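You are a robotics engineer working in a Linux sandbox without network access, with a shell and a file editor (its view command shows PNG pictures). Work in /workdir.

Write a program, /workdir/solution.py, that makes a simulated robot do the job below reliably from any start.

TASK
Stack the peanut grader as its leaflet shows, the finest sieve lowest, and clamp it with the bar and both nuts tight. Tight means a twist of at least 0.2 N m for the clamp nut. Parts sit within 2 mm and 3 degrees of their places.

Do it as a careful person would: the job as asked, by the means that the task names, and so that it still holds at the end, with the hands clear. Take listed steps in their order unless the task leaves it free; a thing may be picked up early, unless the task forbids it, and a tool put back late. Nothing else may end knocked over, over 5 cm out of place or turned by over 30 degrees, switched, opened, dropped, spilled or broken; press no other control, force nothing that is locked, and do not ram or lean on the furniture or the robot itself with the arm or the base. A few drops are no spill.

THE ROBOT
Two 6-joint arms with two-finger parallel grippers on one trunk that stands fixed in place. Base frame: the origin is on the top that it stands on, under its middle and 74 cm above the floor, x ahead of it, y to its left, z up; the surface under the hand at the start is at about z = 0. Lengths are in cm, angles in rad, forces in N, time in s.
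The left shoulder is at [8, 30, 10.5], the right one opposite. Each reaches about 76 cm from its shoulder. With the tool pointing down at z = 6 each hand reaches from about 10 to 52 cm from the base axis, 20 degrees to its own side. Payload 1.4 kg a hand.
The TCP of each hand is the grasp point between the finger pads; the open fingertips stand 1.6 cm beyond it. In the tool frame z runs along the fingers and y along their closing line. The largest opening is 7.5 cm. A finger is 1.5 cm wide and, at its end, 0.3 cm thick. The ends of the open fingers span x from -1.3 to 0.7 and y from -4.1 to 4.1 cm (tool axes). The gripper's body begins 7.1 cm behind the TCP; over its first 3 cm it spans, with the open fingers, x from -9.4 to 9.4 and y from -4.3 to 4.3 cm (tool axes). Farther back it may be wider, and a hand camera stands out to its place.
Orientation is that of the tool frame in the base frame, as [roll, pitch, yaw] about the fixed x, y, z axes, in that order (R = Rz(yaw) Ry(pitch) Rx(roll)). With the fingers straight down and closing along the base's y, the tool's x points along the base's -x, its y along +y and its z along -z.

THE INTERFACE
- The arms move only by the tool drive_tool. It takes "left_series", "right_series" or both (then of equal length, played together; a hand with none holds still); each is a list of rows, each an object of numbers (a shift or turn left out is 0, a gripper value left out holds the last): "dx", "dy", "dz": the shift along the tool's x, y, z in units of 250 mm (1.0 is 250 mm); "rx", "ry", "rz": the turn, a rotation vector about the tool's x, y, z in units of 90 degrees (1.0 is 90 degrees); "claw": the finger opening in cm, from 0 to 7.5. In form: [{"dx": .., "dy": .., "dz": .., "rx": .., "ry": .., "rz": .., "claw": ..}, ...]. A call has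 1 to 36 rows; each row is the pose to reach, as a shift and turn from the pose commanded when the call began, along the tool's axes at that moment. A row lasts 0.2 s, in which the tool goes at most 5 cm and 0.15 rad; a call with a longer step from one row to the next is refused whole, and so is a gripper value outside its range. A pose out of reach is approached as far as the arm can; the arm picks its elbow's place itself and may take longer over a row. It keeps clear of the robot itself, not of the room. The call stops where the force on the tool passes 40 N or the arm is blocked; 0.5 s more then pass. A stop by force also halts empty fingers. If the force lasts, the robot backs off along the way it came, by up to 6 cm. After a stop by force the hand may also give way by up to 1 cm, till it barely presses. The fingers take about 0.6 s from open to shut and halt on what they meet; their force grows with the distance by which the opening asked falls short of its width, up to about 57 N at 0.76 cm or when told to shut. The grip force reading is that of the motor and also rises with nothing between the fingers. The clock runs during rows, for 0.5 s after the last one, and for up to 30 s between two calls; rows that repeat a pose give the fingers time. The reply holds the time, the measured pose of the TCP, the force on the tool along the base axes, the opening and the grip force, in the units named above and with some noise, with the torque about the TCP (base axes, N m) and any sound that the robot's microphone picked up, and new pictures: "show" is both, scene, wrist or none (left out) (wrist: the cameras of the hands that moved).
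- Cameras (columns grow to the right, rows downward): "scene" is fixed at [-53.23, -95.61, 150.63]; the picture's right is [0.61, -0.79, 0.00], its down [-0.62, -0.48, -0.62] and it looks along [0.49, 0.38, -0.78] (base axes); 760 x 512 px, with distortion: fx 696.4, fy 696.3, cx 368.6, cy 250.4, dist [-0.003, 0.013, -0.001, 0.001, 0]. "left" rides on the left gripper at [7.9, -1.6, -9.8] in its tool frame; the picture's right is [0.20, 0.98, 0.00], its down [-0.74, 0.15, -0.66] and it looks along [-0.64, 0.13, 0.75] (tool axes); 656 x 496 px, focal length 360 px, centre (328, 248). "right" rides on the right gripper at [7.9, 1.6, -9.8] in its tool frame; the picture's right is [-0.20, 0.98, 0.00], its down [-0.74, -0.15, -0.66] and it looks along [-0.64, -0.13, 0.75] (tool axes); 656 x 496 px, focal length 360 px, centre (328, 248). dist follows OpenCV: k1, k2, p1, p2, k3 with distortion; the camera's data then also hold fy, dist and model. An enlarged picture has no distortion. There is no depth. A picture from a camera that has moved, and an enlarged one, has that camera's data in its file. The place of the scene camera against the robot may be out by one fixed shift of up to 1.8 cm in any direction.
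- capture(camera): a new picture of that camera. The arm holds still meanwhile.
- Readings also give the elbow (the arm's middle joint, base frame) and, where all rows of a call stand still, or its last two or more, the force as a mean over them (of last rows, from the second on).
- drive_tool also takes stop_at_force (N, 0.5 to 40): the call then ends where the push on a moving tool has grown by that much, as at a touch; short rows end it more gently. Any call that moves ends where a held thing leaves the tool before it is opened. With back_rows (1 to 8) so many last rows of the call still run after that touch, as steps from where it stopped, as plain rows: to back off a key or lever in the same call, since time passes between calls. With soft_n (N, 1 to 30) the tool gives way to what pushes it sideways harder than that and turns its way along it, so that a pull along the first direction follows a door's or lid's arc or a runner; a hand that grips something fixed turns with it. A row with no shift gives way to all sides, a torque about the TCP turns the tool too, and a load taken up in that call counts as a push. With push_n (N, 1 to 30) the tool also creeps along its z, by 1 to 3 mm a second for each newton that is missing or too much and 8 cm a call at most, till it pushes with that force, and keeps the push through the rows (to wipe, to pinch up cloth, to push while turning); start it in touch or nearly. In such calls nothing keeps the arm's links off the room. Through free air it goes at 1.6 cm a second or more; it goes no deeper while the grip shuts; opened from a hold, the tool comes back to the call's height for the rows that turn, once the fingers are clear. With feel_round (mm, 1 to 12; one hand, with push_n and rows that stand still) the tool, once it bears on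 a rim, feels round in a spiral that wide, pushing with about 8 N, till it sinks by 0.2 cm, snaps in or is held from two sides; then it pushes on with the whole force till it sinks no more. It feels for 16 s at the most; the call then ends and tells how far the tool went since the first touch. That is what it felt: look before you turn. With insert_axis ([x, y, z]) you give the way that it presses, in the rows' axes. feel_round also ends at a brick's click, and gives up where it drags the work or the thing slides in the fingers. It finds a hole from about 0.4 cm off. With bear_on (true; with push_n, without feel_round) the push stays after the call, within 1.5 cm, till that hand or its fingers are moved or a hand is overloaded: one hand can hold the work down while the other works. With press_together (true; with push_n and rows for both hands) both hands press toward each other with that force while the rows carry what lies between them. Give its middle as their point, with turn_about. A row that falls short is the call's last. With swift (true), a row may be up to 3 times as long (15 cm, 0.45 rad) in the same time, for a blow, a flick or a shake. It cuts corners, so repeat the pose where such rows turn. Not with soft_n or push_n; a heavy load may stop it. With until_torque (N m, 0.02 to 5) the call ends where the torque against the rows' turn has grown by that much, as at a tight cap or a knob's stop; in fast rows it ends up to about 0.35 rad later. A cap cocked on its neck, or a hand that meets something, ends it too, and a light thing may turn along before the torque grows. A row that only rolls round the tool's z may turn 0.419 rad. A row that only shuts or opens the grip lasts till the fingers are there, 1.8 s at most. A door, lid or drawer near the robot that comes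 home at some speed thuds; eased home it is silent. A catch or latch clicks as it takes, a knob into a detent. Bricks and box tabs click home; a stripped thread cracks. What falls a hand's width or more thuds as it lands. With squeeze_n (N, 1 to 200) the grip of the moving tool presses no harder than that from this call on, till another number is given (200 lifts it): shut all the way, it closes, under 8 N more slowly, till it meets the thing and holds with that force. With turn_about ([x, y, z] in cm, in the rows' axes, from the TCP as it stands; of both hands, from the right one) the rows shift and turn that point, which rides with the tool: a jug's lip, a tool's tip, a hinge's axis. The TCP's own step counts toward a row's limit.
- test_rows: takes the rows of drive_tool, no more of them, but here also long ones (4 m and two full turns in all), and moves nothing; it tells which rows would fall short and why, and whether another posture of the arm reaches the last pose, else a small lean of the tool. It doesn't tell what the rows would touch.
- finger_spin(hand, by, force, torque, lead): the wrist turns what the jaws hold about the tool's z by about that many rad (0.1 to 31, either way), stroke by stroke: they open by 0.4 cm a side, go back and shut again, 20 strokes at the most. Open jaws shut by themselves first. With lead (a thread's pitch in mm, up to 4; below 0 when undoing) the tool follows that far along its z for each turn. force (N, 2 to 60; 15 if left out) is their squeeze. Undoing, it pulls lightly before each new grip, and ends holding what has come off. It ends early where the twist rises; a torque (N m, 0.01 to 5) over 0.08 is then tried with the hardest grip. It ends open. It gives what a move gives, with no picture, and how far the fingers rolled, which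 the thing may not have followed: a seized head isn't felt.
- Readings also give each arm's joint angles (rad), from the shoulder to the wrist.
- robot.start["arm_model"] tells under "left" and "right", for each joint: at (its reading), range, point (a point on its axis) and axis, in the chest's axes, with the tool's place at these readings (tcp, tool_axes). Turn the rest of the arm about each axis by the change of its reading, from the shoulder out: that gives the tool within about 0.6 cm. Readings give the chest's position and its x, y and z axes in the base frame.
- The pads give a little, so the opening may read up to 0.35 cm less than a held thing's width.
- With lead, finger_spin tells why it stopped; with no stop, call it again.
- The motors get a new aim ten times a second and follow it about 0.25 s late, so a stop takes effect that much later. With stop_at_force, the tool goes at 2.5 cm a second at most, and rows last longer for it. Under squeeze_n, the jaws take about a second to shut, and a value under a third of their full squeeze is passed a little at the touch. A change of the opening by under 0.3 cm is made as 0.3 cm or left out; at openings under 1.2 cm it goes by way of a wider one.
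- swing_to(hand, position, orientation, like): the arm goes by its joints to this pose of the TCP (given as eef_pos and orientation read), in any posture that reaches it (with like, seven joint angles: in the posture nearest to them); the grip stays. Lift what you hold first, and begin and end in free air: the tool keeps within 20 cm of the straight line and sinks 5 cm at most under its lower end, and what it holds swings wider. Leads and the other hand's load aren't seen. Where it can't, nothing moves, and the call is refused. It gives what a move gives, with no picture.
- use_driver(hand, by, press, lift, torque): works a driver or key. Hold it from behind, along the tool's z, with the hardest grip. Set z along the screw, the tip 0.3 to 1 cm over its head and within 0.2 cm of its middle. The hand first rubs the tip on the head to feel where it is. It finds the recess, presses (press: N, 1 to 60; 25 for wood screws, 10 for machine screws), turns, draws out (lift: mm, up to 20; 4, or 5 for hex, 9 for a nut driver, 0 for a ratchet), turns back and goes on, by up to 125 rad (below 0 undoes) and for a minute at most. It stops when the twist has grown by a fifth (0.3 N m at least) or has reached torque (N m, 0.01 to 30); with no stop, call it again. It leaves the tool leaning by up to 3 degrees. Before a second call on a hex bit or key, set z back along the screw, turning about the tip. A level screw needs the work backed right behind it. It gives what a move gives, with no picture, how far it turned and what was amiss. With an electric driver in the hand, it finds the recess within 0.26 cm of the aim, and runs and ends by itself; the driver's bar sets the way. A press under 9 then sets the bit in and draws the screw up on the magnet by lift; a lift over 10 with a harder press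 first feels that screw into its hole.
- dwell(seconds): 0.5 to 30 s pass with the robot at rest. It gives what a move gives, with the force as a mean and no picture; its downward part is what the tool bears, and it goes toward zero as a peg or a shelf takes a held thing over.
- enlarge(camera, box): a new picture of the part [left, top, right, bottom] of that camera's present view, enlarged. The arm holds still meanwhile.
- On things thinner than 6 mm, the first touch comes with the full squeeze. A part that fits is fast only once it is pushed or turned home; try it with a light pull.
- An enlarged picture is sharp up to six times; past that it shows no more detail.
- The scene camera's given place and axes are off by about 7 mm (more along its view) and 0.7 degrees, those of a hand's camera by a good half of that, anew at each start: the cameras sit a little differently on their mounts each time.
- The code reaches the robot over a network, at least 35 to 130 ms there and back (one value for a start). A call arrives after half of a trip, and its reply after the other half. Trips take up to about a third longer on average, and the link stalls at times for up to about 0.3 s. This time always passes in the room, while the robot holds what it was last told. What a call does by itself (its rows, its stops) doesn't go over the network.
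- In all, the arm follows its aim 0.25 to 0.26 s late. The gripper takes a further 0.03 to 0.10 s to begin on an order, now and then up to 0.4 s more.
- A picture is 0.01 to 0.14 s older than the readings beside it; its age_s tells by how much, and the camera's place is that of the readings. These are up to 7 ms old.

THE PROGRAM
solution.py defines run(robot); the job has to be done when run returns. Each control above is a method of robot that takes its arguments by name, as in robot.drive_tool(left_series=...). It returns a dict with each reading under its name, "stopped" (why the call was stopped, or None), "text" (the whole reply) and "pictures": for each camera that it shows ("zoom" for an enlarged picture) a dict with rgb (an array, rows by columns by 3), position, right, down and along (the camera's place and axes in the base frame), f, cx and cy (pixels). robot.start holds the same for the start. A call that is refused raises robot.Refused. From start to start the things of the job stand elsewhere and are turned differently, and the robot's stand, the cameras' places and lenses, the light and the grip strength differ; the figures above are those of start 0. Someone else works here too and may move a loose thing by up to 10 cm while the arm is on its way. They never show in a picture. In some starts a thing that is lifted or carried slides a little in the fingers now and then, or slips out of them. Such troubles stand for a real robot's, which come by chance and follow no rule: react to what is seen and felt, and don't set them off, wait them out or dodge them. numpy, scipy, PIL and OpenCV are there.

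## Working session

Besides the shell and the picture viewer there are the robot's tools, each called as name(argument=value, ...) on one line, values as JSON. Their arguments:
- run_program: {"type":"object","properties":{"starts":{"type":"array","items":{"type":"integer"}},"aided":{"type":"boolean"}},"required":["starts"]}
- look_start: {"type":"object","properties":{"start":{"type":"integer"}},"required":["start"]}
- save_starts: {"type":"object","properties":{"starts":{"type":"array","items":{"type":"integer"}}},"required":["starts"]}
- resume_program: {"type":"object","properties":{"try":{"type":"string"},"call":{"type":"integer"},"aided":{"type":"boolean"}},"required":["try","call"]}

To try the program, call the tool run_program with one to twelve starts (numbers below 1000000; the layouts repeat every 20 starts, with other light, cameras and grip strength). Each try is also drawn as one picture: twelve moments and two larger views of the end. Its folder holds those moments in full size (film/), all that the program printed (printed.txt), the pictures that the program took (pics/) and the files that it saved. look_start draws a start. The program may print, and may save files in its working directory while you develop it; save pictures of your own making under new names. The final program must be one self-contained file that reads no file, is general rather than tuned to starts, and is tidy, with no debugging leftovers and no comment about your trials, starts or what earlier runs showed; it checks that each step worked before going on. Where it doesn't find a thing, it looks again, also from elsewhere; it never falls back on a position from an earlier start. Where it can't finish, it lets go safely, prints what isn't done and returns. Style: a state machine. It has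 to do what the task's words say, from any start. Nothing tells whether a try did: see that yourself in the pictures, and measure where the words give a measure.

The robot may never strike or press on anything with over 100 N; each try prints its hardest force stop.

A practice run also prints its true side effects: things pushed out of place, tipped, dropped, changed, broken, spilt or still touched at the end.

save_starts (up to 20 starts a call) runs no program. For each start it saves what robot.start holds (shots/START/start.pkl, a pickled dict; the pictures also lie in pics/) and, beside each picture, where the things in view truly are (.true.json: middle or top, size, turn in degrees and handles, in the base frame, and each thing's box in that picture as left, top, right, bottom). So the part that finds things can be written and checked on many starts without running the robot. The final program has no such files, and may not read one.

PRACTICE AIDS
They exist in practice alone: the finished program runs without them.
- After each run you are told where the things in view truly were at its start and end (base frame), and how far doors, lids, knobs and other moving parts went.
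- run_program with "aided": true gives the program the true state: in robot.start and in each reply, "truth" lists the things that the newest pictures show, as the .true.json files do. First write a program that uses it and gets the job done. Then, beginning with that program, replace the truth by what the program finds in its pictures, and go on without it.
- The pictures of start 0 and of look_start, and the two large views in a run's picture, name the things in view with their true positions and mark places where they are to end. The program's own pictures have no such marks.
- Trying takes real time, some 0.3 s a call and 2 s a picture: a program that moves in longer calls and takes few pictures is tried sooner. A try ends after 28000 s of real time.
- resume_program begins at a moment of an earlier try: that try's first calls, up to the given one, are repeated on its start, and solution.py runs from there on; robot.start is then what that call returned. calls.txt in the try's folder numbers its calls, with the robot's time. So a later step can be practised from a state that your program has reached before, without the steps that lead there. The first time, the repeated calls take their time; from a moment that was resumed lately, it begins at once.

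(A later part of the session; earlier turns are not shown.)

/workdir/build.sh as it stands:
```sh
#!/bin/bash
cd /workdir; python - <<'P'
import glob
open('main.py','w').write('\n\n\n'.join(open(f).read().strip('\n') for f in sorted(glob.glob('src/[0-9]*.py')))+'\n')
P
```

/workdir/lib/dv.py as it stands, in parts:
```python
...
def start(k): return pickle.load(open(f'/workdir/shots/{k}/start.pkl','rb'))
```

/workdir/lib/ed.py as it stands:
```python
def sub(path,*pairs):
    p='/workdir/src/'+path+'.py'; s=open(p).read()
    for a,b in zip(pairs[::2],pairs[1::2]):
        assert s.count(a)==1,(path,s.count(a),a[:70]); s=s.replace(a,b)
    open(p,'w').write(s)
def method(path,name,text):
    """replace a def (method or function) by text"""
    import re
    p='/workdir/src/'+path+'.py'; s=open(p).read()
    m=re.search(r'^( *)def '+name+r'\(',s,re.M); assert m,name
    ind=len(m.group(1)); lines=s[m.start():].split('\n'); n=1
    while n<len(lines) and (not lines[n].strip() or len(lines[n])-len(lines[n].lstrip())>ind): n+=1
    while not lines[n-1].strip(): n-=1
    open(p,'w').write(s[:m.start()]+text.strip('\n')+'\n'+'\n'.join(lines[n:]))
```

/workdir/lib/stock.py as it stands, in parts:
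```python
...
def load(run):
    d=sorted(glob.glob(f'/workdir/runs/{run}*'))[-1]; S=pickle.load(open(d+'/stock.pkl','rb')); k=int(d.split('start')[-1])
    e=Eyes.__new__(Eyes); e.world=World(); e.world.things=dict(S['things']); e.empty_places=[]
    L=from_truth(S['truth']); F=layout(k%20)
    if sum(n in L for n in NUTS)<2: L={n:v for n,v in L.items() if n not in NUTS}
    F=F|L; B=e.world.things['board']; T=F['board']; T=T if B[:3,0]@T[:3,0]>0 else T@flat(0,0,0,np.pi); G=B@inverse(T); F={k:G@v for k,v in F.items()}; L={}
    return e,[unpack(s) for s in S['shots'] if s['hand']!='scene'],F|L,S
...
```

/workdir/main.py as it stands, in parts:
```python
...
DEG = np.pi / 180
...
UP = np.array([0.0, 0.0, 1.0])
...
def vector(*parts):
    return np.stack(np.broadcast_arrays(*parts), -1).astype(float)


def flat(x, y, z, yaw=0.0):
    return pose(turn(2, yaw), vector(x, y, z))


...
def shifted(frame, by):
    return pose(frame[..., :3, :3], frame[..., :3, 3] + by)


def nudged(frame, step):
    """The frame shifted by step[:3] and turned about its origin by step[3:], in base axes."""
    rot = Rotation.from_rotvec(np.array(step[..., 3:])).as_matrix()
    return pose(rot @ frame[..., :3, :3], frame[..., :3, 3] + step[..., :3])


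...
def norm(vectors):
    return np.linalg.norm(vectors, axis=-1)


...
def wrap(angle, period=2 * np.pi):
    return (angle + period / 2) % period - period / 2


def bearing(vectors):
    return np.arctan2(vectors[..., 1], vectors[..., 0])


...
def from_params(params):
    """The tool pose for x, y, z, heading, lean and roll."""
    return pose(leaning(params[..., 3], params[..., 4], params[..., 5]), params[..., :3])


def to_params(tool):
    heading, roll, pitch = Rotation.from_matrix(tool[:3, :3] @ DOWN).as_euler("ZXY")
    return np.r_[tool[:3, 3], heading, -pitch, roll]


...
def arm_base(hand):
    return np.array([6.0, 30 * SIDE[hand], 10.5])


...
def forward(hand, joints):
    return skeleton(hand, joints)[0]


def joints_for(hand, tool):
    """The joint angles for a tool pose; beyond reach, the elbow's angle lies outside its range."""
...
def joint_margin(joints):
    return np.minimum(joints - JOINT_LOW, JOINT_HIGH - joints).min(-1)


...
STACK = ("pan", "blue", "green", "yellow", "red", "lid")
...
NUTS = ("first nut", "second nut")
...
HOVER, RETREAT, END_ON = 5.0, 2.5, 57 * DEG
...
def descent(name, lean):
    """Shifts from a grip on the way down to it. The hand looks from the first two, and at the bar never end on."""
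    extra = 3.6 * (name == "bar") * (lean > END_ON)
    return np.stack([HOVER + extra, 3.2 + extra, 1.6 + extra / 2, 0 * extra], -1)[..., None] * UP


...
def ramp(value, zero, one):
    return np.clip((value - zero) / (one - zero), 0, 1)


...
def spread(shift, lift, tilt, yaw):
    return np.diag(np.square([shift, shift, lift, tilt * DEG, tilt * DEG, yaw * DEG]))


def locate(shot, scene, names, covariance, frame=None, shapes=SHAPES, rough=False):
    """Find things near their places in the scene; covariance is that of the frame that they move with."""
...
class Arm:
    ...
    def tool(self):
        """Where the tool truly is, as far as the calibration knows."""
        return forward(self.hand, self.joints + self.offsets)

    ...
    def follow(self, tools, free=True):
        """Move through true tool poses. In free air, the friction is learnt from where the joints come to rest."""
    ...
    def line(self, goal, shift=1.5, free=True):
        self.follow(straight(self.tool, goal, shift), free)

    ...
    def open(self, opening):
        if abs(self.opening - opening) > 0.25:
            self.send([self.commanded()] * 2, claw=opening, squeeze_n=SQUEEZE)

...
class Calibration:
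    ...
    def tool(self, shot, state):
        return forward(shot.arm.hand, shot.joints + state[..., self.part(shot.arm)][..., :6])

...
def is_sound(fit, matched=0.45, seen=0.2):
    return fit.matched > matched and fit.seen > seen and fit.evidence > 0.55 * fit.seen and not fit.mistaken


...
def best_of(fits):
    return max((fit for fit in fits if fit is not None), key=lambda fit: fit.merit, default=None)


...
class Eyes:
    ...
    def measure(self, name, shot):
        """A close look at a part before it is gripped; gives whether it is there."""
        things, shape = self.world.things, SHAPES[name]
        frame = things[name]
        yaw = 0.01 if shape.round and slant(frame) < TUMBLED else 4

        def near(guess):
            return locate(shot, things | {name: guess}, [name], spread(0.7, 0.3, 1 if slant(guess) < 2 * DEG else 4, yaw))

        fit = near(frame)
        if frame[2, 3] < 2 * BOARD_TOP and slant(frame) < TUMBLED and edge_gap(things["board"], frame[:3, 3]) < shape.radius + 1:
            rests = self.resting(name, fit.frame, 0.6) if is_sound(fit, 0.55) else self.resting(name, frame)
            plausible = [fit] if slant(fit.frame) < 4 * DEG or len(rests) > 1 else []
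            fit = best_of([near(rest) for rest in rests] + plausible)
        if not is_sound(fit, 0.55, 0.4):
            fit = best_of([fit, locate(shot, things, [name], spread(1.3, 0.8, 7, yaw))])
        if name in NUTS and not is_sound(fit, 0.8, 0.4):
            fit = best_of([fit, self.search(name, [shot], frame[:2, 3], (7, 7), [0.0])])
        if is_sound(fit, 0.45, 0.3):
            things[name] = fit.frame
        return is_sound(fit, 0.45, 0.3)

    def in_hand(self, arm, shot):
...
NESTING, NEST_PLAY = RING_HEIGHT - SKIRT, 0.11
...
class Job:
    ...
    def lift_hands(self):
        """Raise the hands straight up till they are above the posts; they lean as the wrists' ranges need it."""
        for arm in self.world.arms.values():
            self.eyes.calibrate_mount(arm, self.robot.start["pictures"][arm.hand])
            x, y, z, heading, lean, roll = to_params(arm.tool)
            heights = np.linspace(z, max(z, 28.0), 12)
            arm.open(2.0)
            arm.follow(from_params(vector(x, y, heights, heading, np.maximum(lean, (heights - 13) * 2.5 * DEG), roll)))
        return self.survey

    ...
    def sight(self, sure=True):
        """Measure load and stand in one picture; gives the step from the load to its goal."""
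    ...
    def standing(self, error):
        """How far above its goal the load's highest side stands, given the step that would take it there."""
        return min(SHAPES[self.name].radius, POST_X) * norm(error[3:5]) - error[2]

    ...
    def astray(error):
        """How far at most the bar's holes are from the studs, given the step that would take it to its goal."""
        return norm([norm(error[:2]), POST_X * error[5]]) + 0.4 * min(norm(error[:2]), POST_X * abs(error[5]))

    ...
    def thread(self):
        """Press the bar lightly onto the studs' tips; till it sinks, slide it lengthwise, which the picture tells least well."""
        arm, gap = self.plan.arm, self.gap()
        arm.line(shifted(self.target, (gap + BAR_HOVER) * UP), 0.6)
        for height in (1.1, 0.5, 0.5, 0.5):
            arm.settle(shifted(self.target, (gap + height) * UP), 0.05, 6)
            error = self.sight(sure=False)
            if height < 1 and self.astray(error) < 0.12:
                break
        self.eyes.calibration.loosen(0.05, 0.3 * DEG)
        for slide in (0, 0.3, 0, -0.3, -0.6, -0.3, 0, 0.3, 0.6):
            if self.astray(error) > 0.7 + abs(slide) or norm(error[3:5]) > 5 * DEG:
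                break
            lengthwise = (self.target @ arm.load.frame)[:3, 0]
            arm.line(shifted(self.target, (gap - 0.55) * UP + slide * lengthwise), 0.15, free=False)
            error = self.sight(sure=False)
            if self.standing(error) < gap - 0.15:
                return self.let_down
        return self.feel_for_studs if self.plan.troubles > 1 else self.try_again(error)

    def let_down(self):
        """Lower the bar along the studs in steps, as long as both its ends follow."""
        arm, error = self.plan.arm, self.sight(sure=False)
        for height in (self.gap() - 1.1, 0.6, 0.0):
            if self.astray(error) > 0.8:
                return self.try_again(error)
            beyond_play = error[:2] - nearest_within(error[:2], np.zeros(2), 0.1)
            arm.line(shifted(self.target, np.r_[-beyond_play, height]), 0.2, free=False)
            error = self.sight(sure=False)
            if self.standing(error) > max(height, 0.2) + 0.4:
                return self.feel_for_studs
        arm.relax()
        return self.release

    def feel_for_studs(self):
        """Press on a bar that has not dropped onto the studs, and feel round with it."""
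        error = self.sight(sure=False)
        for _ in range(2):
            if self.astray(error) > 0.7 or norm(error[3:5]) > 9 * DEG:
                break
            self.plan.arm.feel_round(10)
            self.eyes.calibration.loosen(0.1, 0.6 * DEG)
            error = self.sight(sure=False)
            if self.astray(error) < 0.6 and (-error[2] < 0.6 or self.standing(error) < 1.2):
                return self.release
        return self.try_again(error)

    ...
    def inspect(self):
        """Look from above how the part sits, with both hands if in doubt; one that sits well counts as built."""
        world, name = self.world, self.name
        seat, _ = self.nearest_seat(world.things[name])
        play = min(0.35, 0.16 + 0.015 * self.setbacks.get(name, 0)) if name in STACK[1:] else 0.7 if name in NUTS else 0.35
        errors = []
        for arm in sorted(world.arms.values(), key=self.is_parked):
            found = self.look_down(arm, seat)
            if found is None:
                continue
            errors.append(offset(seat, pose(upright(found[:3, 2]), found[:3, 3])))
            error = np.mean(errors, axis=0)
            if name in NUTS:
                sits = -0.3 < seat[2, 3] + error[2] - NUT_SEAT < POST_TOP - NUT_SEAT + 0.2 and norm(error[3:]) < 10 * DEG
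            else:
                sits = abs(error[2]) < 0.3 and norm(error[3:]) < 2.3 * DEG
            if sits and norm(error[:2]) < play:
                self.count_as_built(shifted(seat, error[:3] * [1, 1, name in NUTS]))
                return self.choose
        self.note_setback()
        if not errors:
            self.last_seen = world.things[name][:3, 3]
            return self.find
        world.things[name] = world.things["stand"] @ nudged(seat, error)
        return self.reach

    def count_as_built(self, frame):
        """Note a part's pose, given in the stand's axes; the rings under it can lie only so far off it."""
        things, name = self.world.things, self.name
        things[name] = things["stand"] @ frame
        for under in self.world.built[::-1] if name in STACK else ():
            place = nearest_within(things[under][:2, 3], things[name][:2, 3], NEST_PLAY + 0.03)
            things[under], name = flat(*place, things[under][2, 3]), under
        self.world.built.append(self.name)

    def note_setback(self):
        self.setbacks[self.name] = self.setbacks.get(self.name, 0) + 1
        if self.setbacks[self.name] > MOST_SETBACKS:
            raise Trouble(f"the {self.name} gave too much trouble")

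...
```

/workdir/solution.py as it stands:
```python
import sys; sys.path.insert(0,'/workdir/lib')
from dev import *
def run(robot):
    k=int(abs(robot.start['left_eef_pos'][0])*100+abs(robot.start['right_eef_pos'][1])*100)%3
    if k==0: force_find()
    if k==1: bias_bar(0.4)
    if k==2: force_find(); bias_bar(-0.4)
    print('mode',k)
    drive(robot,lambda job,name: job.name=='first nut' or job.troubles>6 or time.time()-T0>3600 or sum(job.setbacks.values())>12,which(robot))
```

```bash
cd /workdir; head -20 runs/040_start78/log.txt | cut -c1-200; head -12 runs/040_start78/calls.txt | cut -c1-300; ls runs/040_start78 | grep -v '^s[0-9]' | head -30; sed -n '/^def joints_for/,/^def /p;/^def joint_margin/,/^def /p;/^JOINT/p;/^def from_params/,/^def /p' src/10_geometry.py
```

```text
lift_hands None [0] t=0 cpu=1 real=0
        fit 0 s0 fingers ev 1.20 cl 2.62 m 0.95 seen 1.00 step [ 0.35  0.58 -0.09] [-0.06 -0.32  0.18]
        fit 1 s1 fingers ev 1.31 cl 2.73 m 0.95 seen 1.00 step [ 0.1   0.02 -0.02] [-0.11 -0.18 -0.12]
  TROUBLE the right hand does not reach that far
recover None [5] t=8 cpu=1 real=8
survey None [5] t=8 cpu=1 real=8
        fit 2 s4 stand ev 1.57 cl 1.97 m 0.76 seen 0.83 step [-1.64  3.71  2.12] [-3.39 -1.42  3.06]
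        fit 3 s4 stand ev 1.57 cl 1.96 m 0.75 seen 0.82 step [-0.1   0.24  0.12] [0.2  0.16 0.21]
        fit 4 s4 stand ev 1.58 cl 1.97 m 0.75 seen 0.82 step [-1.68  2.81  2.17] [-3.18 -1.54 -4.3 ]
        fit 5 s4 stand ev 1.58 cl 1.96 m 0.75 seen 0.82 step [-0.13  0.29  0.14] [0.26 0.16 0.2 ]
        fit 6 s4 stand ev 1.57 cl 1.99 m 0.77 seen 0.83 step [0.34 2.75 2.14] [-3.53 -0.95 18.05]
        fit 7 s4 stand ev 1.57 cl 1.96 m 0.75 seen 0.82 step [-0.09  0.21  0.1 ] [0.18 0.15 0.23]
        fit 8 s5 stand ev 1.46 cl 2.13 m 0.83 seen 0.87 step [-0.1   0.88  0.68] [-0.33 -3.86 -2.92]
        fit 9 s5 stand ev 1.46 cl 2.14 m 0.84 seen 0.87 step [0.   0.01 0.01] [ 0.01 -0.02 -0.  ]
        fit 10 s5 stand ev 1.47 cl 2.14 m 0.82 seen 0.88 step [-0.09 -0.12  0.68] [-0.58 -3.83  4.64]
        fit 11 s5 stand ev 1.47 cl 2.13 m 0.82 seen 0.88 step [ 0. -0.  0.] [ 0.   -0.02  0.01]
        fit 12 s5 stand ev 1.46 cl 2.13 m 0.82 seen 0.88 step [ 1.91 -0.13  0.68] [  0.17  -3.88 -17.81]
        fit 13 s5 stand ev 1.47 cl 2.13 m 0.82 seen 0.88 step [0.   0.01 0.  ] [ 0.01 -0.02 -0.03]
        fit 14 s6 stand ev 1.70 cl 2.34 m 0.77 seen 0.99 step [-1.11  2.72  2.1 ] [-2.05 -2.56 -3.37]
        fit 15 s6 stand ev 1.70 cl 2.35 m 0.77 seen 0.99 step [-0.05  0.08  0.06] [0.08 0.03 0.05]
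1 1.2 s swing_to
2 2.6 s drive_tool
3 5.9 s drive_tool
4 6.9 s swing_to
5 8.3 s drive_tool
6 10.1 s drive_tool
7 14.4 s drive_tool
8 21.0 s drive_tool
9 21.8 s drive_tool
10 26.1 s drive_tool
11 26.8 s drive_tool
12 30.0 s drive_tool
calls.txt
film
film.png
fits.pkl
log.txt
moves.pkl
pics
printed.txt
snap131.pkl
snap159.pkl
snap198.pkl
snap231.pkl
snap261.pkl
snap344.pkl
snap56.pkl
snap85.pkl
solution.py
def from_params(params):
    """The tool pose for x, y, z, heading, lean and roll."""
    return pose(leaning(params[..., 3], params[..., 4], params[..., 5]), params[..., :3])


def to_params(tool):
JOINT_LOW = np.array([-2.583, -1.536, 0.45, -1.536, 0.035, -2.059])
JOINT_HIGH = np.array([3.019, 2.059, 3.054, 1.536, 3.107, 2.059])
def joints_for(hand, tool):
    """The joint angles for a tool pose; beyond reach, the elbow's angle lies outside its range."""
    rot, side = tool[..., :3, :3], SIDE[hand]
    wrist = tool[..., :3, 3] - HAND * rot[..., 2] - HAND_OFFSET * rot[..., 0] - arm_base(hand)
    swing = bearing(wrist)
    rest = turn(2, -swing) @ rot @ DOWN
    yaw = np.arcsin(np.clip(-rest[..., 1, 2], -1, 1))
    pitch = np.arctan2(rest[..., 0, 2], rest[..., 2, 2])
    roll = np.arctan2(rest[..., 1, 0], rest[..., 1, 1])
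    out, up = norm(wrist[..., :2]) - 2 + WRIST * np.sin(pitch), wrist[..., 2] + WRIST * np.cos(pitch)
    cosine = (out ** 2 + up ** 2 - UPPER_ARM ** 2 - FOREARM ** 2) / (2 * UPPER_ARM * FOREARM)
    bend = np.arccos(np.clip(cosine, -1, 1))
    q2 = np.arctan2(out, up) - np.arctan2(FOREARM * np.sin(bend), UPPER_ARM + FOREARM * np.cos(bend))
    q3 = bend + FOREARM_BEND - np.maximum(cosine - 1, 0)
    return vector(-side * swing, q2, q3, pitch + np.pi - q2 - q3, np.pi / 2 + side * yaw, side * roll)


def joint_margin(joints):
def joint_margin(joints):
    return np.minimum(joints - JOINT_LOW, JOINT_HIGH - joints).min(-1)


def joint_room(joints):
```

```bash
cd /workdir; cat > /tmp/lh.py <<'E'
import sys,pickle,glob; sys.path.insert(0,'/workdir'); from main import *
np.set_printoptions(precision=2,suppress=True,linewidth=200)
for f in sorted(glob.glob('runs/0[34]*/moves.pkl')):
    M=pickle.load(open(f,'rb'))
    if not M or M[0][0]>3: continue
    for h in SIDE:
        q=[m for m in M if m[1]==h]
        if not q: continue
        T=forward(h,q[0][2]); x,y,z,heading,lean,roll=to_params(T)
        if z>20: continue
        hs=np.linspace(z,max(z,28.),12)
        J=joints_for(h,from_params(vector(x,y,hs,heading,np.maximum(lean,(hs-13)*2.5*DEG),roll)))
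        if joint_margin(J).min()<0.1: print(f,h,to_params(T),joint_margin(J))
E
python /tmp/lh.py
```

```text
runs/040_start78/moves.pkl right [ 18.98 -51.98  12.23  -0.02  -0.02   0.01] [ 0.21  0.18  0.15  0.13  0.09  0.06  0.03 -0.01 -0.05 -0.09 -0.13 -0.18]
```

```bash
cd /workdir; cat > /tmp/lh2.py <<'E'
import sys,pickle,glob; sys.path.insert(0,'/workdir'); from main import *
np.set_printoptions(precision=2,suppress=True,linewidth=200)
for s in range(20):
    S=pickle.load(open(f'shots/{s}/start.pkl','rb'))
    print(s,S['left_eef_pos'],S['left_orientation'],S['right_eef_pos'],S['right_orientation'])
for f in sorted(glob.glob('runs/0[34]*/moves.pkl')):
    M=pickle.load(open(f,'rb'))
    if not M or M[0][0]>3: continue
    for h in SIDE:
        q=[m for m in M if m[1]==h]
        if not q: continue
        p=to_params(forward(h,q[0][2]))
        if abs(p[0]-40)>3 or abs(abs(p[1])-30)>3: print(f,h,p)
E
python /tmp/lh2.py; cat src/30_world.py | sed -n 60,171p
```

```text
0 [39.87, 29.26, 11.66] [-3.122, -0.002, -3.134] [39.92, -29.38, 12.34] [3.121, -0.005, 3.129]
1 [40.0, 29.26, 11.54] [-3.122, 0.005, -3.131] [40.0, -29.26, 12.24] [3.124, -0.007, 3.135]
2 [40.06, 29.26, 11.28] [-3.126, 0.005, -3.136] [39.82, -29.48, 12.87] [3.136, 0.0, 3.131]
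3 [39.85, 29.25, 11.61] [-3.124, 0.002, -3.134] [39.9, -29.24, 12.31] [3.122, -0.009, 3.131]
4 [39.92, 29.18, 11.55] [-3.119, 0.002, -3.136] [40.07, -29.29, 12.21] [3.122, -0.005, -3.129]
5 [39.86, 29.29, 11.48] [-3.124, -0.002, -3.135] [40.02, -29.22, 12.26] [3.123, -0.007, 3.133]
6 [39.9, 29.29, 11.6] [-3.124, -0.002, -3.133] [39.95, -29.18, 12.29] [3.119, -0.007, 3.133]
7 [39.52, 29.24, 12.04] [-3.122, -0.01, -3.138] [40.02, -29.24, 12.25] [3.124, -0.005, 3.136]
8 [39.65, 29.2, 11.95] [-3.121, -0.005, -3.133] [39.96, -29.24, 12.25] [3.119, -0.007, 3.134]
9 [39.97, 29.26, 10.57] [-3.124, 0.002, -3.135] [40.07, -29.27, 12.2] [3.126, -0.004, 3.135]
10 [39.96, 29.13, 11.58] [-3.119, 0.007, -3.138] [39.9, -29.31, 12.26] [3.119, -0.011, -3.121]
11 [39.98, 29.26, 11.33] [-3.124, 0.005, -3.131] [40.05, -29.24, 12.19] [3.123, -0.007, 3.133]
12 [39.88, 29.14, 11.56] [-3.119, 0.0, -3.138] [39.83, -29.25, 12.26] [3.124, -0.012, 3.135]
13 [39.82, 29.31, 11.54] [-3.122, 0.0, -3.133] [40.0, -29.39, 12.25] [3.126, -0.005, 3.142]
14 [39.85, 29.24, 11.56] [-3.124, -0.002, -3.133] [39.91, -29.37, 12.23] [3.126, -0.011, 3.133]
15 [39.72, 29.23, 11.57] [-3.121, -0.007, -3.136] [40.12, -29.15, 12.3] [3.119, 0.0, 3.133]
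16 [40.06, 29.21, 11.5] [-3.119, 0.005, -3.133] [39.93, -29.31, 12.26] [3.122, -0.009, 3.131]
17 [40.03, 29.31, 11.53] [-3.126, 0.007, -3.135] [40.03, -29.21, 12.24] [3.122, -0.007, 3.138]
18 [39.89, 29.17, 11.53] [-3.119, -0.002, -3.134] [39.06, -22.13, 12.28] [-3.138, -0.004, -3.128]
19 [39.95, 29.22, 11.59] [-3.121, 0.002, -3.135] [39.97, -29.2, 12.28] [3.121, -0.005, 3.132]
runs/032_start18/moves.pkl right [ 39.07 -22.14  12.28   0.01  -0.    -0.  ]
runs/036_start5/moves.pkl left [31.51 47.92 18.54  0.63  0.39 -0.04]
runs/036_start5/moves.pkl right [31.77 -1.63 27.    0.02  0.57  0.21]
runs/039_start58/moves.pkl right [ 38.93 -21.6   12.24   0.02  -0.01   0.01]
runs/040_start78/moves.pkl right [ 18.98 -51.98  12.23  -0.02  -0.02   0.01]
        balls = SHAPES[name].balls
        points = apply(self.things[name], balls[:, :3])
        ground = BOARD_TOP * (edge_gap(self.things["board"], points) > 0.5)
        return max(0.0, (ground + balls[:, 3] - points[:, 2]).max())

    def bearers(self, frame):
        """The stand and what is stacked on it, if the pose lies on them."""
        stand = self.things["stand"]
        if frame[2, 3] < stand[2, 3] + 1 or norm(frame[:2, 3] - stand[:2, 3]) > 10:
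            return set()
        return {name for name, at in self.things.items()
                if name != "board" and at[2, 3] < frame[2, 3] and norm(at[:2, 3] - stand[:2, 3]) < 2}

    def obstacles(self, arm):
        """Name, solids, frame, radius and height of all that this arm must keep off."""
        for name, frame in self.things.items():
            shape = SHAPES[name]
            yield name, shape.solids, frame, shape.radius, shape.height + shape.radius * slant(frame)
        yield "mast", MAST, np.eye(4), 6, 80
        for other in self.arms.values():
            base = arm_base(other.hand) * [1, 1, 0]
            yield "foot", ARM_FOOT, flat(*base), 11, 1.2
            way = (other.tool[:3, 3] - base) * [1, 1, 0]
            if other is arm:
                yield "column", ARM_COLUMN, flat(*base), 7, 16
            else:
                half = norm(way) / 2 + 8
                yield "arm", [Box(half, 7.0, 0, 55)], flat(*(base + way / 2), bearing(way)), half + 4, 55
        if "board" in self.things:
            yield "leaflet", LEAFLET, self.leaflet(), 32, 30
        else:
            yield "unknown", UNKNOWN, flat(40, 0, 0), 75, 22

    def clearance(self, arm, tools, opening, load=None, touch=None, floor=0.0):
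        """How far the arm and its load stay from everything and from its joints' limits, up to ROOMY.

        With touch (the things that the fingers are meant to meet), the fingers may also come near the table.
        """
        tools = np.asarray(tools)
        joints = joints_for(arm.hand, tools.reshape(-1, 4, 4))
        result = np.minimum(ROOMY, joint_room(joints - arm.offsets))
        live = np.flatnonzero(result > -8)
        fingers, body = finger_balls(opening), body_balls(arm.hand, opening)
        balls = [fingers, body]
        if load is not None:
            carried = SHAPES[load.name].balls
            balls.append(np.column_stack([apply(load.frame, carried[:, :3]), carried[:, 3]]))
        balls = np.vstack(balls)
        links, link_sizes = link_balls(skeleton(arm.hand, joints[live])[1])
        points = np.concatenate([apply(tools.reshape(-1, 4, 4)[live], balls[:, :3]), links], 1)
        sizes = np.r_[balls[:, 3], link_sizes]
        is_finger, is_link = np.arange(len(sizes)) < len(fingers), np.arange(len(sizes)) >= len(balls)
        to_floor = np.where(is_finger & (touch is not None), 8.0, 1.0)
        x, y, bottom = points[..., 0], points[..., 1], points[..., 2] - sizes
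        middle = self.things["board"][1, 3] if "board" in self.things else np.nan
        walls = np.min([np.fmax(middle + 60, 42) - y, y - np.fmin(middle - 70, -42), CEILING - points[..., 2]], axis=0)
        gaps = np.minimum((bottom - floor * ~is_link) * to_floor, walls - sizes)
        for name, solids, frame, radius, height in self.obstacles(arm):
            if load is not None and name == load.name:
                continue
            reach = radius + ROOMY + sizes
            if name in ("column", "foot"):
                reach[is_link] = 0
            elif touch is not None and name in touch:
                reach[is_finger] = 0
            near = np.nonzero((bottom < frame[2, 3] + height + ROOMY) & (np.abs(x - frame[0, 3]) < reach)
                              & (np.abs(y - frame[1, 3]) < reach))
            gap = distance(solids, frame, points[near]) - sizes[near[1]]
            gaps[near] = np.minimum(gaps[near], gap * to_floor[near[1]] if name == "board" else gap)
        camera = points[:, len(fingers) + len(body) - 1, None]
        own = (norm(camera - links[:, :8]) - link_sizes[:8]).min(1, initial=99) - 2.5
        result[live] = np.minimum(result[live], np.minimum(gaps.min(1), own))
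        return result.reshape(tools.shape[:-2])

    def route(self, arm, goal, want):
        """A way for the tool to the goal, short and, with a load, low, with the room wanted or as near to it as can be."""
        ends = np.array([to_params(arm.tool), to_params(goal)])
        scale = np.array([1, 1, 1, 13, 15, 15])

        def trace(vias, count):
            corners = np.concatenate([np.tile(ends[0], (len(vias), 1, 1)), vias, np.tile(ends[1], (len(vias), 1, 1))], 1)
            marks = np.cumsum(np.pad(norm(np.diff(corners, axis=1) * scale) + 1e-6, ((0, 0), (1, 0))), 1)
            along = marks[:, -1:] * np.linspace(0, 1, count + 1)
            shares = np.clip((along[..., None] - marks[:, None, :-1]) / np.diff(marks)[:, None], 0, 1)
            return ends[0] + shares @ np.diff(corners, axis=1), along

        def judge(vias, count, want):
            params, along = trace(vias, count)
            room = self.clearance(arm, from_params(params), arm.opening, arm.load, floor=CLUTTER + 0.8 - want)
            need = np.minimum(want, np.minimum(room[:, :1] + 0.3 * along, room[:, -1:] + 0.3 * (along[:, -1:] - along)))
            lack = np.maximum(need - room, 0)
            cost = along[:, -1] * (1 + 30 * (lack ** 2).mean(1)) + 30 * lack.max(1)
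            return cost + (0 if arm.load is None else 2 * params[..., 2].mean(1)), lack.max(1), along[:, -1]

        thirds = ends[0] + np.array([[1 / 3], [2 / 3]]) * (ends[1] - ends[0])
        back = np.array([np.r_[-tool[:3, 2], 0, 0, 0] for tool in (arm.tool, goal)])
        vias = np.array([thirds] + [ends + [0, 0, rise, 0, 0.02 * rise, 0] for rise in (3, 6, 10, 15)]
                        + [ends + 3 * back, ends + 8 * back])
        jitter = np.array([6, 6, 5, 0.3, 0.15, 0.03])
        length = norm((ends[1] - ends[0]) * scale)
        for attempt in range(30):
            count, wanted = int(length / 2.5) + 8, max(1.1, want - 0.12 * max(0, attempt - 3))
            cost, _, lengths = judge(vias, count, wanted)
            order = np.argsort(cost)[:10]
            best, length = vias[order[:1]], lengths[order[0]]
            if attempt not in (1, 2) and judge(best, 3 * count, wanted)[1][0] < 0.25 + 0.015 * attempt:
                return from_params(trace(best, int(length / 2.2) + 1)[0][0, 1:])
            noise = RANDOM.normal(size=(130, 2, 6)) * jitter * RANDOM.choice([0.25, 0.6, 1.3, 2.2], (130, 1, 1))
            vias = np.concatenate([vias[order], vias[RANDOM.choice(order, 130)] + noise])
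        raise Trouble(f"the {arm.hand} hand finds no free way")
```

```bash
cd /workdir; cp -r src src_bak_040; PYTHONPATH=lib python - <<'E'
from ed import *
sub('80_job','''        """Raise the hands straight up till they are above the posts; they lean as the wrists' ranges need it."""''',
'''        """Raise the hands straight up till they are above the posts; they turn and lean as the wrists' ranges need it."""''',
'''            arm.open(2.0)
            arm.follow(from_params(vector(x, y, heights, heading, np.maximum(lean, (heights - 13) * 2.5 * DEG), roll)))''',
'''            headings = heading + ramp(heights, 13, 25) * wrap(bearing(arm.tool[:3, 3] - arm_base(arm.hand)) - heading)
            arm.open(2.0)
            arm.follow(from_params(vector(x, y, heights, headings, np.maximum(lean, (heights - 13) * 2.5 * DEG), roll)))''',
'''        for slide in (0, 0.3, 0, -0.3, -0.6, -0.3, 0, 0.3, 0.6):
            if self.astray(error) > 0.7 + abs(slide) or norm(error[3:5]) > 5 * DEG:
                break
            lengthwise = (self.target @ arm.load.frame)[:3, 0]
            arm.line(shifted(self.target, (gap - 0.55) * UP + slide * lengthwise), 0.15, free=False)
            error = self.sight(sure=False)
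            if self.standing(error) < gap - 0.15:
''','''        for slide in (0, 0.35, 0, -0.35, -0.7, -0.35, 0, 0.35, 0.7):
            if self.astray(error) > 0.7 + abs(slide) or norm(error[3:5]) > 5 * DEG:
                break
            lengthwise, across = (self.target @ arm.load.frame)[:3, :2].T
            aim = slide * lengthwise + 0.5 * (error[:3] @ across) * across
            arm.line(shifted(self.target, (gap - 0.7) * UP + aim), 0.15, free=False)
            error = self.sight(sure=False)
            if -error[2] < gap + 0.03 and self.standing(error) > gap - 0.15:
                arm.line(shifted(arm.tool, -0.9 * UP), 0.15, free=False)
                error = self.sight(sure=False)
            if self.standing(error) < gap - 0.15:
''',
'''            if self.standing(error) > max(height, 0.2) + 0.4:''','''            if self.standing(error) > height + 0.9:''',
'''            if self.astray(error) < 0.6 and (-error[2] < 0.6 or self.standing(error) < 1.2):''',
'''            if self.astray(error) < 0.9 and (-error[2] < 0.6 or self.standing(error) < 1.2):''',
'''            if sits and norm(error[:2]) < play:
                self.count_as_built(shifted(seat, error[:3] * [1, 1, name in NUTS]))
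                return self.choose
        self.note_setback()
        if not errors:
            self.last_seen = world.things[name][:3, 3]
            return self.find
        world.things[name] = world.things["stand"] @ nudged(seat, error)
        return self.reach
''','''            if sits and norm(error[:2]) < play:
                self.note_seated(shifted(seat, error[:3] * [1, 1, name in NUTS]))
                world.built.append(name)
                return self.choose
        self.note_setback()
        if not errors:
            self.last_seen = world.things[name][:3, 3]
            return self.find
        if sits and norm(error[:2]) < len(STACK) * NEST_PLAY:
            self.note_seated(shifted(seat, error[:3] * [1, 1, 0]))
        world.things[name] = world.things["stand"] @ nudged(seat, error)
        return self.reach
''',
'''    def count_as_built(self, frame):
        """Note a part's pose, given in the stand's axes; the rings under it can lie only so far off it."""''',
'''    def note_seated(self, frame):
        """Note a part's pose, given in the stand's axes; the rings under it can lie only so far off it."""''',
'''            things[under], name = flat(*place, things[under][2, 3]), under
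        self.world.built.append(self.name)
''','''            things[under], name = flat(*place, things[under][2, 3]), under
''')
sub('70_eyes','''        if not is_sound(fit, 0.55, 0.4):
            fit = best_of([fit, locate(shot, things, [name], spread(1.3, 0.8, 7, yaw))])
''','''        is_plain = is_sound(fit, 0.55, 0.4) or name == "bar" and is_sound(fit, 0.75, 0.25)
        if not is_plain:
            fit = best_of([fit, locate(shot, things, [name], spread(1.3, 0.8, 7, yaw))])
''','''        if is_sound(fit, 0.45, 0.3):
            things[name] = fit.frame
        return is_sound(fit, 0.45, 0.3)
''','''        if not (is_plain or is_sound(fit, 0.45, 0.3)):
            return False
        things[name] = fit.frame
        return True
''')
sub('40_plans','''    extra = 3.6 * (name == "bar") * (lean > END_ON)
    return np.stack([HOVER + extra, 3.2 + extra, 1.6 + extra / 2, 0 * extra], -1)[..., None] * UP
''','''    least = 6.8 * (name == "bar") * np.greater(lean, END_ON)[..., None]
    return np.maximum([HOVER, 3.2, 1.6, 0], least * [1, 1, 0.5, 0])[..., None] * UP
''')
E
./build.sh; grep -n "def ramp" -A3 main.py; grep -n "count_as_built" main.py lib/*.py; python - <<'E'
import sys; sys.path.insert(0,'/workdir'); from main import *
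np.set_printoptions(precision=2,suppress=True,linewidth=200)
print(descent('bar',70*DEG).shape, descent('bar',70*DEG)[:,2], descent('bar',np.array([[40,70]])*DEG)[...,2], descent('lid',.3)[:,2])
for h,p in (('right',[18.98,-51.98,12.23,-.02,-.02,.01]),('right',[38.9,-21.6,12.2,0,0,0]),('left',[40,29.3,11.5,0,0,0]),('left',[19,52,11.5,0,0,0]),('left',[25,10,12,0,0,0]),('left',[30,50,12,0,0,0])):
    x,y,z,heading,lean,roll=p
    heights=np.linspace(z,28,12); headings=heading+ramp(heights,13,25)*wrap(bearing(np.array(p[:3])-arm_base(h))-heading)
    print(joint_margin(joints_for(h,from_params(vector(x,y,heights,headings,np.maximum(lean,(heights-13)*2.5*DEG),roll)))))
E
```

```text
933:def ramp(value, zero, one):
934-    return np.clip((value - zero) / (one - zero), 0, 1)
935-
936-
(4, 3) [6.8 6.8 3.4 0. ] [[[5.  3.2 1.6 0. ]
  [6.8 6.8 3.4 0. ]]] [5.  3.2 1.6 0. ]
[0.21 0.18 0.16 0.16 0.16 0.17 0.18 0.2  0.22 0.23 0.25 0.26]
[0.14 0.11 0.13 0.15 0.17 0.19 0.21 0.23 0.25 0.27 0.3  0.33]
[0.16 0.1  0.12 0.14 0.16 0.18 0.2  0.22 0.25 0.27 0.3  0.33]
[0.26 0.2  0.18 0.16 0.16 0.17 0.18 0.2  0.22 0.23 0.25 0.26]
[0.23 0.19 0.18 0.17 0.18 0.19 0.2  0.22 0.24 0.25 0.27 0.29]
[0.2  0.16 0.16 0.16 0.17 0.19 0.21 0.23 0.25 0.27 0.29 0.32]
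```

```bash
cd /workdir; cp main.py solution.py; python -c "import solution"; tail -5 solution.py
```

```text
        print(f"Not done ({self.trouble}): {'; '.join(undone)}." if undone else "The grader is stacked and clamped.")


def run(robot):
    Job(robot).work()
```

run_program(starts=[101,118])

```text
start 101: the program ran to its end; ended at 1908 s after 959 calls; force stops 0; side effects: none; picture: runs/041_start101/film.png
truly, at the start (base frame, cm): grader stand middle [35.4, -6.5, 11.4], turned 179.0 degrees; catch pan middle [23.5, -22.0, 2.9], turned -90.0 degrees; blue sieve middle [39.3, 22.7, 2.9], turned 20.0 degrees; green sieve middle [44.6, -38.3, 2.9], turned -175.0 degrees; yellow sieve middle [19.4, 12.9, 2.9], turned -96.0 degrees; red sieve middle [20.4, 26.8, 2.9], turned 58.0 degrees; grader lid middle [22.3, -37.4, 2.6], turned -174.0 degrees; clamp bar middle [11.4, -4.2, 0.6], turned -93.0 degrees; clamp nut middle [42.6, -17.7, 1.9], turned 136.0 degrees; peanut grader board middle [32.0, -5.0, 0.6], turned -90.0 degrees; peanut grader leaflet middle [59.2, -5.0, 13.3], turned -90.0 degrees
truly, at the end (base frame, cm): grader stand middle [35.4, -6.5, 11.4], turned 179.0 degrees; catch pan middle [35.4, -6.4, 4.3], turned -63.0 degrees; blue sieve middle [35.4, -6.4, 7.1], turned 21.0 degrees; green sieve middle [35.4, -6.4, 9.8], turned -136.0 degrees; yellow sieve middle [35.4, -6.4, 12.6], turned -137.0 degrees; red sieve middle [35.4, -6.4, 15.3], turned 70.0 degrees; grader lid middle [35.4, -6.4, 17.8], turned -68.0 degrees; clamp bar middle [35.4, -6.5, 19.8], turned 179.0 degrees; clamp nut middle [42.4, -6.6, 21.1], turned -87.0 degrees; clamp nut middle [28.5, -6.4, 21.1], turned 160.0 degrees
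The grader is stacked and clamped.

start 118: the program ran to its end; ended at 1502 s after 741 calls; force stops 0; side effects: none; picture: runs/041_start118/film.png
truly, at the start (base frame, cm): grader stand middle [36.0, -20.3, 11.4], turned -90.0 degrees; catch pan middle [20.5, -39.0, 2.9], turned -95.0 degrees; blue sieve middle [50.2, 18.3, 2.5], turned -137.0 degrees; green sieve middle [41.5, -46.9, 2.9], turned -179.0 degrees; yellow sieve middle [27.5, -3.2, 2.9], turned -90.0 degrees; red sieve middle [29.8, 12.1, 2.9], turned -60.0 degrees; grader lid middle [23.9, -54.1, 2.6], turned 171.0 degrees; clamp bar middle [19.6, -16.3, 1.8], turned 146.0 degrees; clamp nut middle [36.5, -33.5, 1.9], turned -50.0 degrees; peanut grader board middle [36.0, -20.3, 0.6], turned -90.0 degrees; peanut grader leaflet middle [65.0, -19.1, 13.3], turned -90.0 degrees
truly, at the end (base frame, cm): grader stand middle [36.0, -20.2, 11.4], turned -90.0 degrees; catch pan middle [36.0, -20.2, 4.3], turned 61.0 degrees; blue sieve middle [36.0, -20.2, 7.1], turned -172.0 degrees; green sieve middle [36.0, -20.2, 9.8], turned -78.0 degrees; yellow sieve middle [35.9, -20.2, 12.6], turned -73.0 degrees; red sieve middle [35.9, -20.2, 15.3], turned -56.0 degrees; grader lid middle [35.8, -20.3, 17.8], turned -130.0 degrees; clamp bar middle [35.9, -20.3, 19.8], turned 90.0 degrees; clamp nut middle [36.0, -13.2, 21.1], turned -69.0 degrees; peanut grader board middle [36.0, -20.3, 0.6], turned -90.0 degrees
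The grader is stacked and clamped.
```

View /workdir/runs/041_start101/film.png

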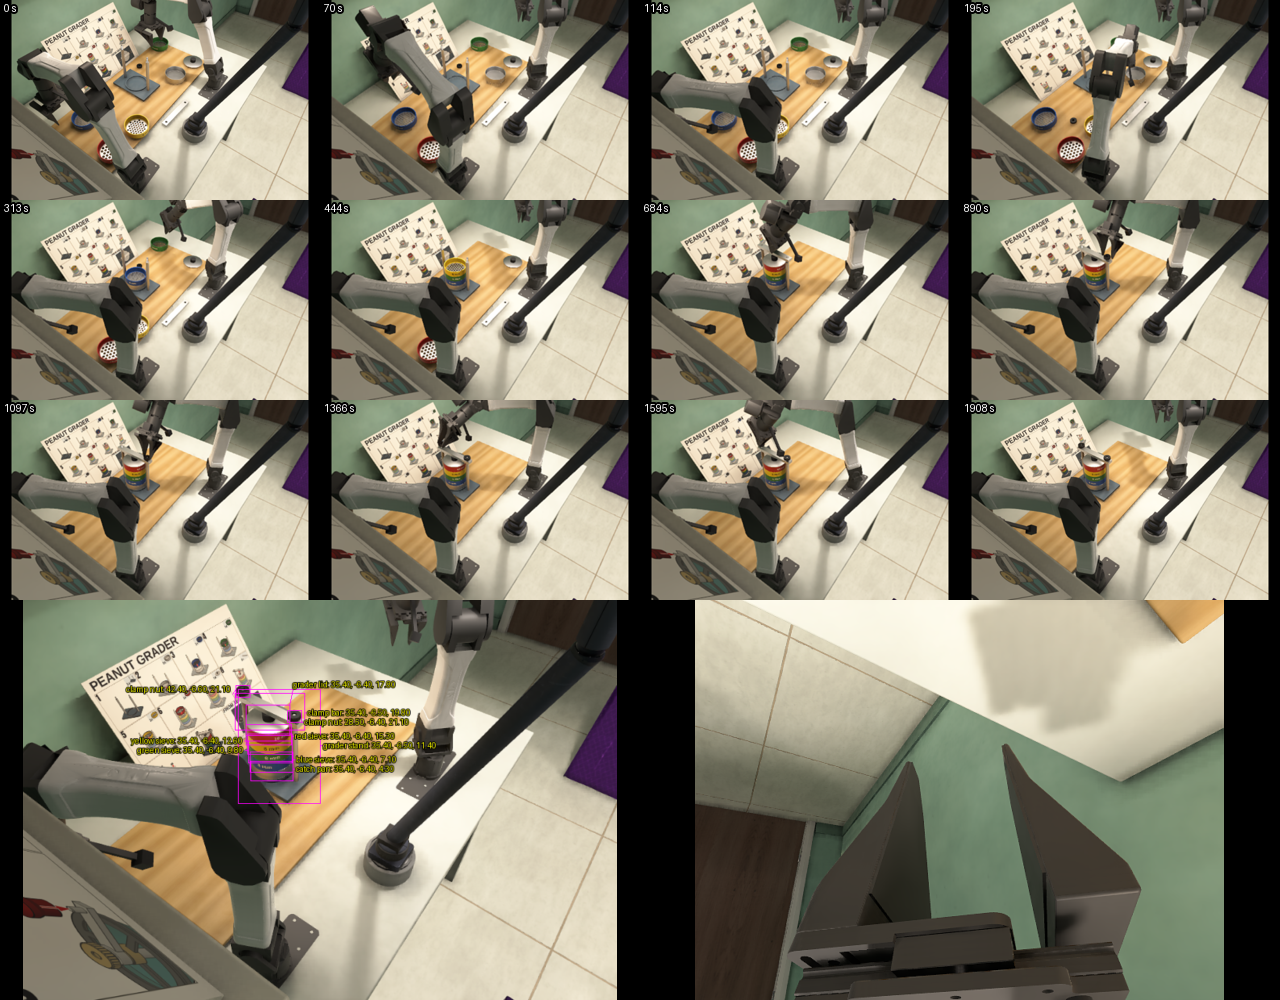

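```bash
cd /workdir; cmp main.py solution.py && echo same; ls runs/041_start101 runs/041_start101/film; ls runs/041_start101/pics | wc -l; cat runs/041_start101/printed.txt | tail -5; df -h /workdir | tail -1
```

```text
same
runs/041_start101:
calls.txt
film
film.png
pics
printed.txt
solution.py

runs/041_start101/film:
00_0s.png
01_70s.png
02_114s.png
03_195s.png
04_313s.png
05_444s.png
06_684s.png
07_890s.png
08_1097s.png
09_1366s.png
10_1595s.png
11_1908s.png
410
The grader is stacked and clamped.
/dev/vda        252G   11G   71G  13% /
```

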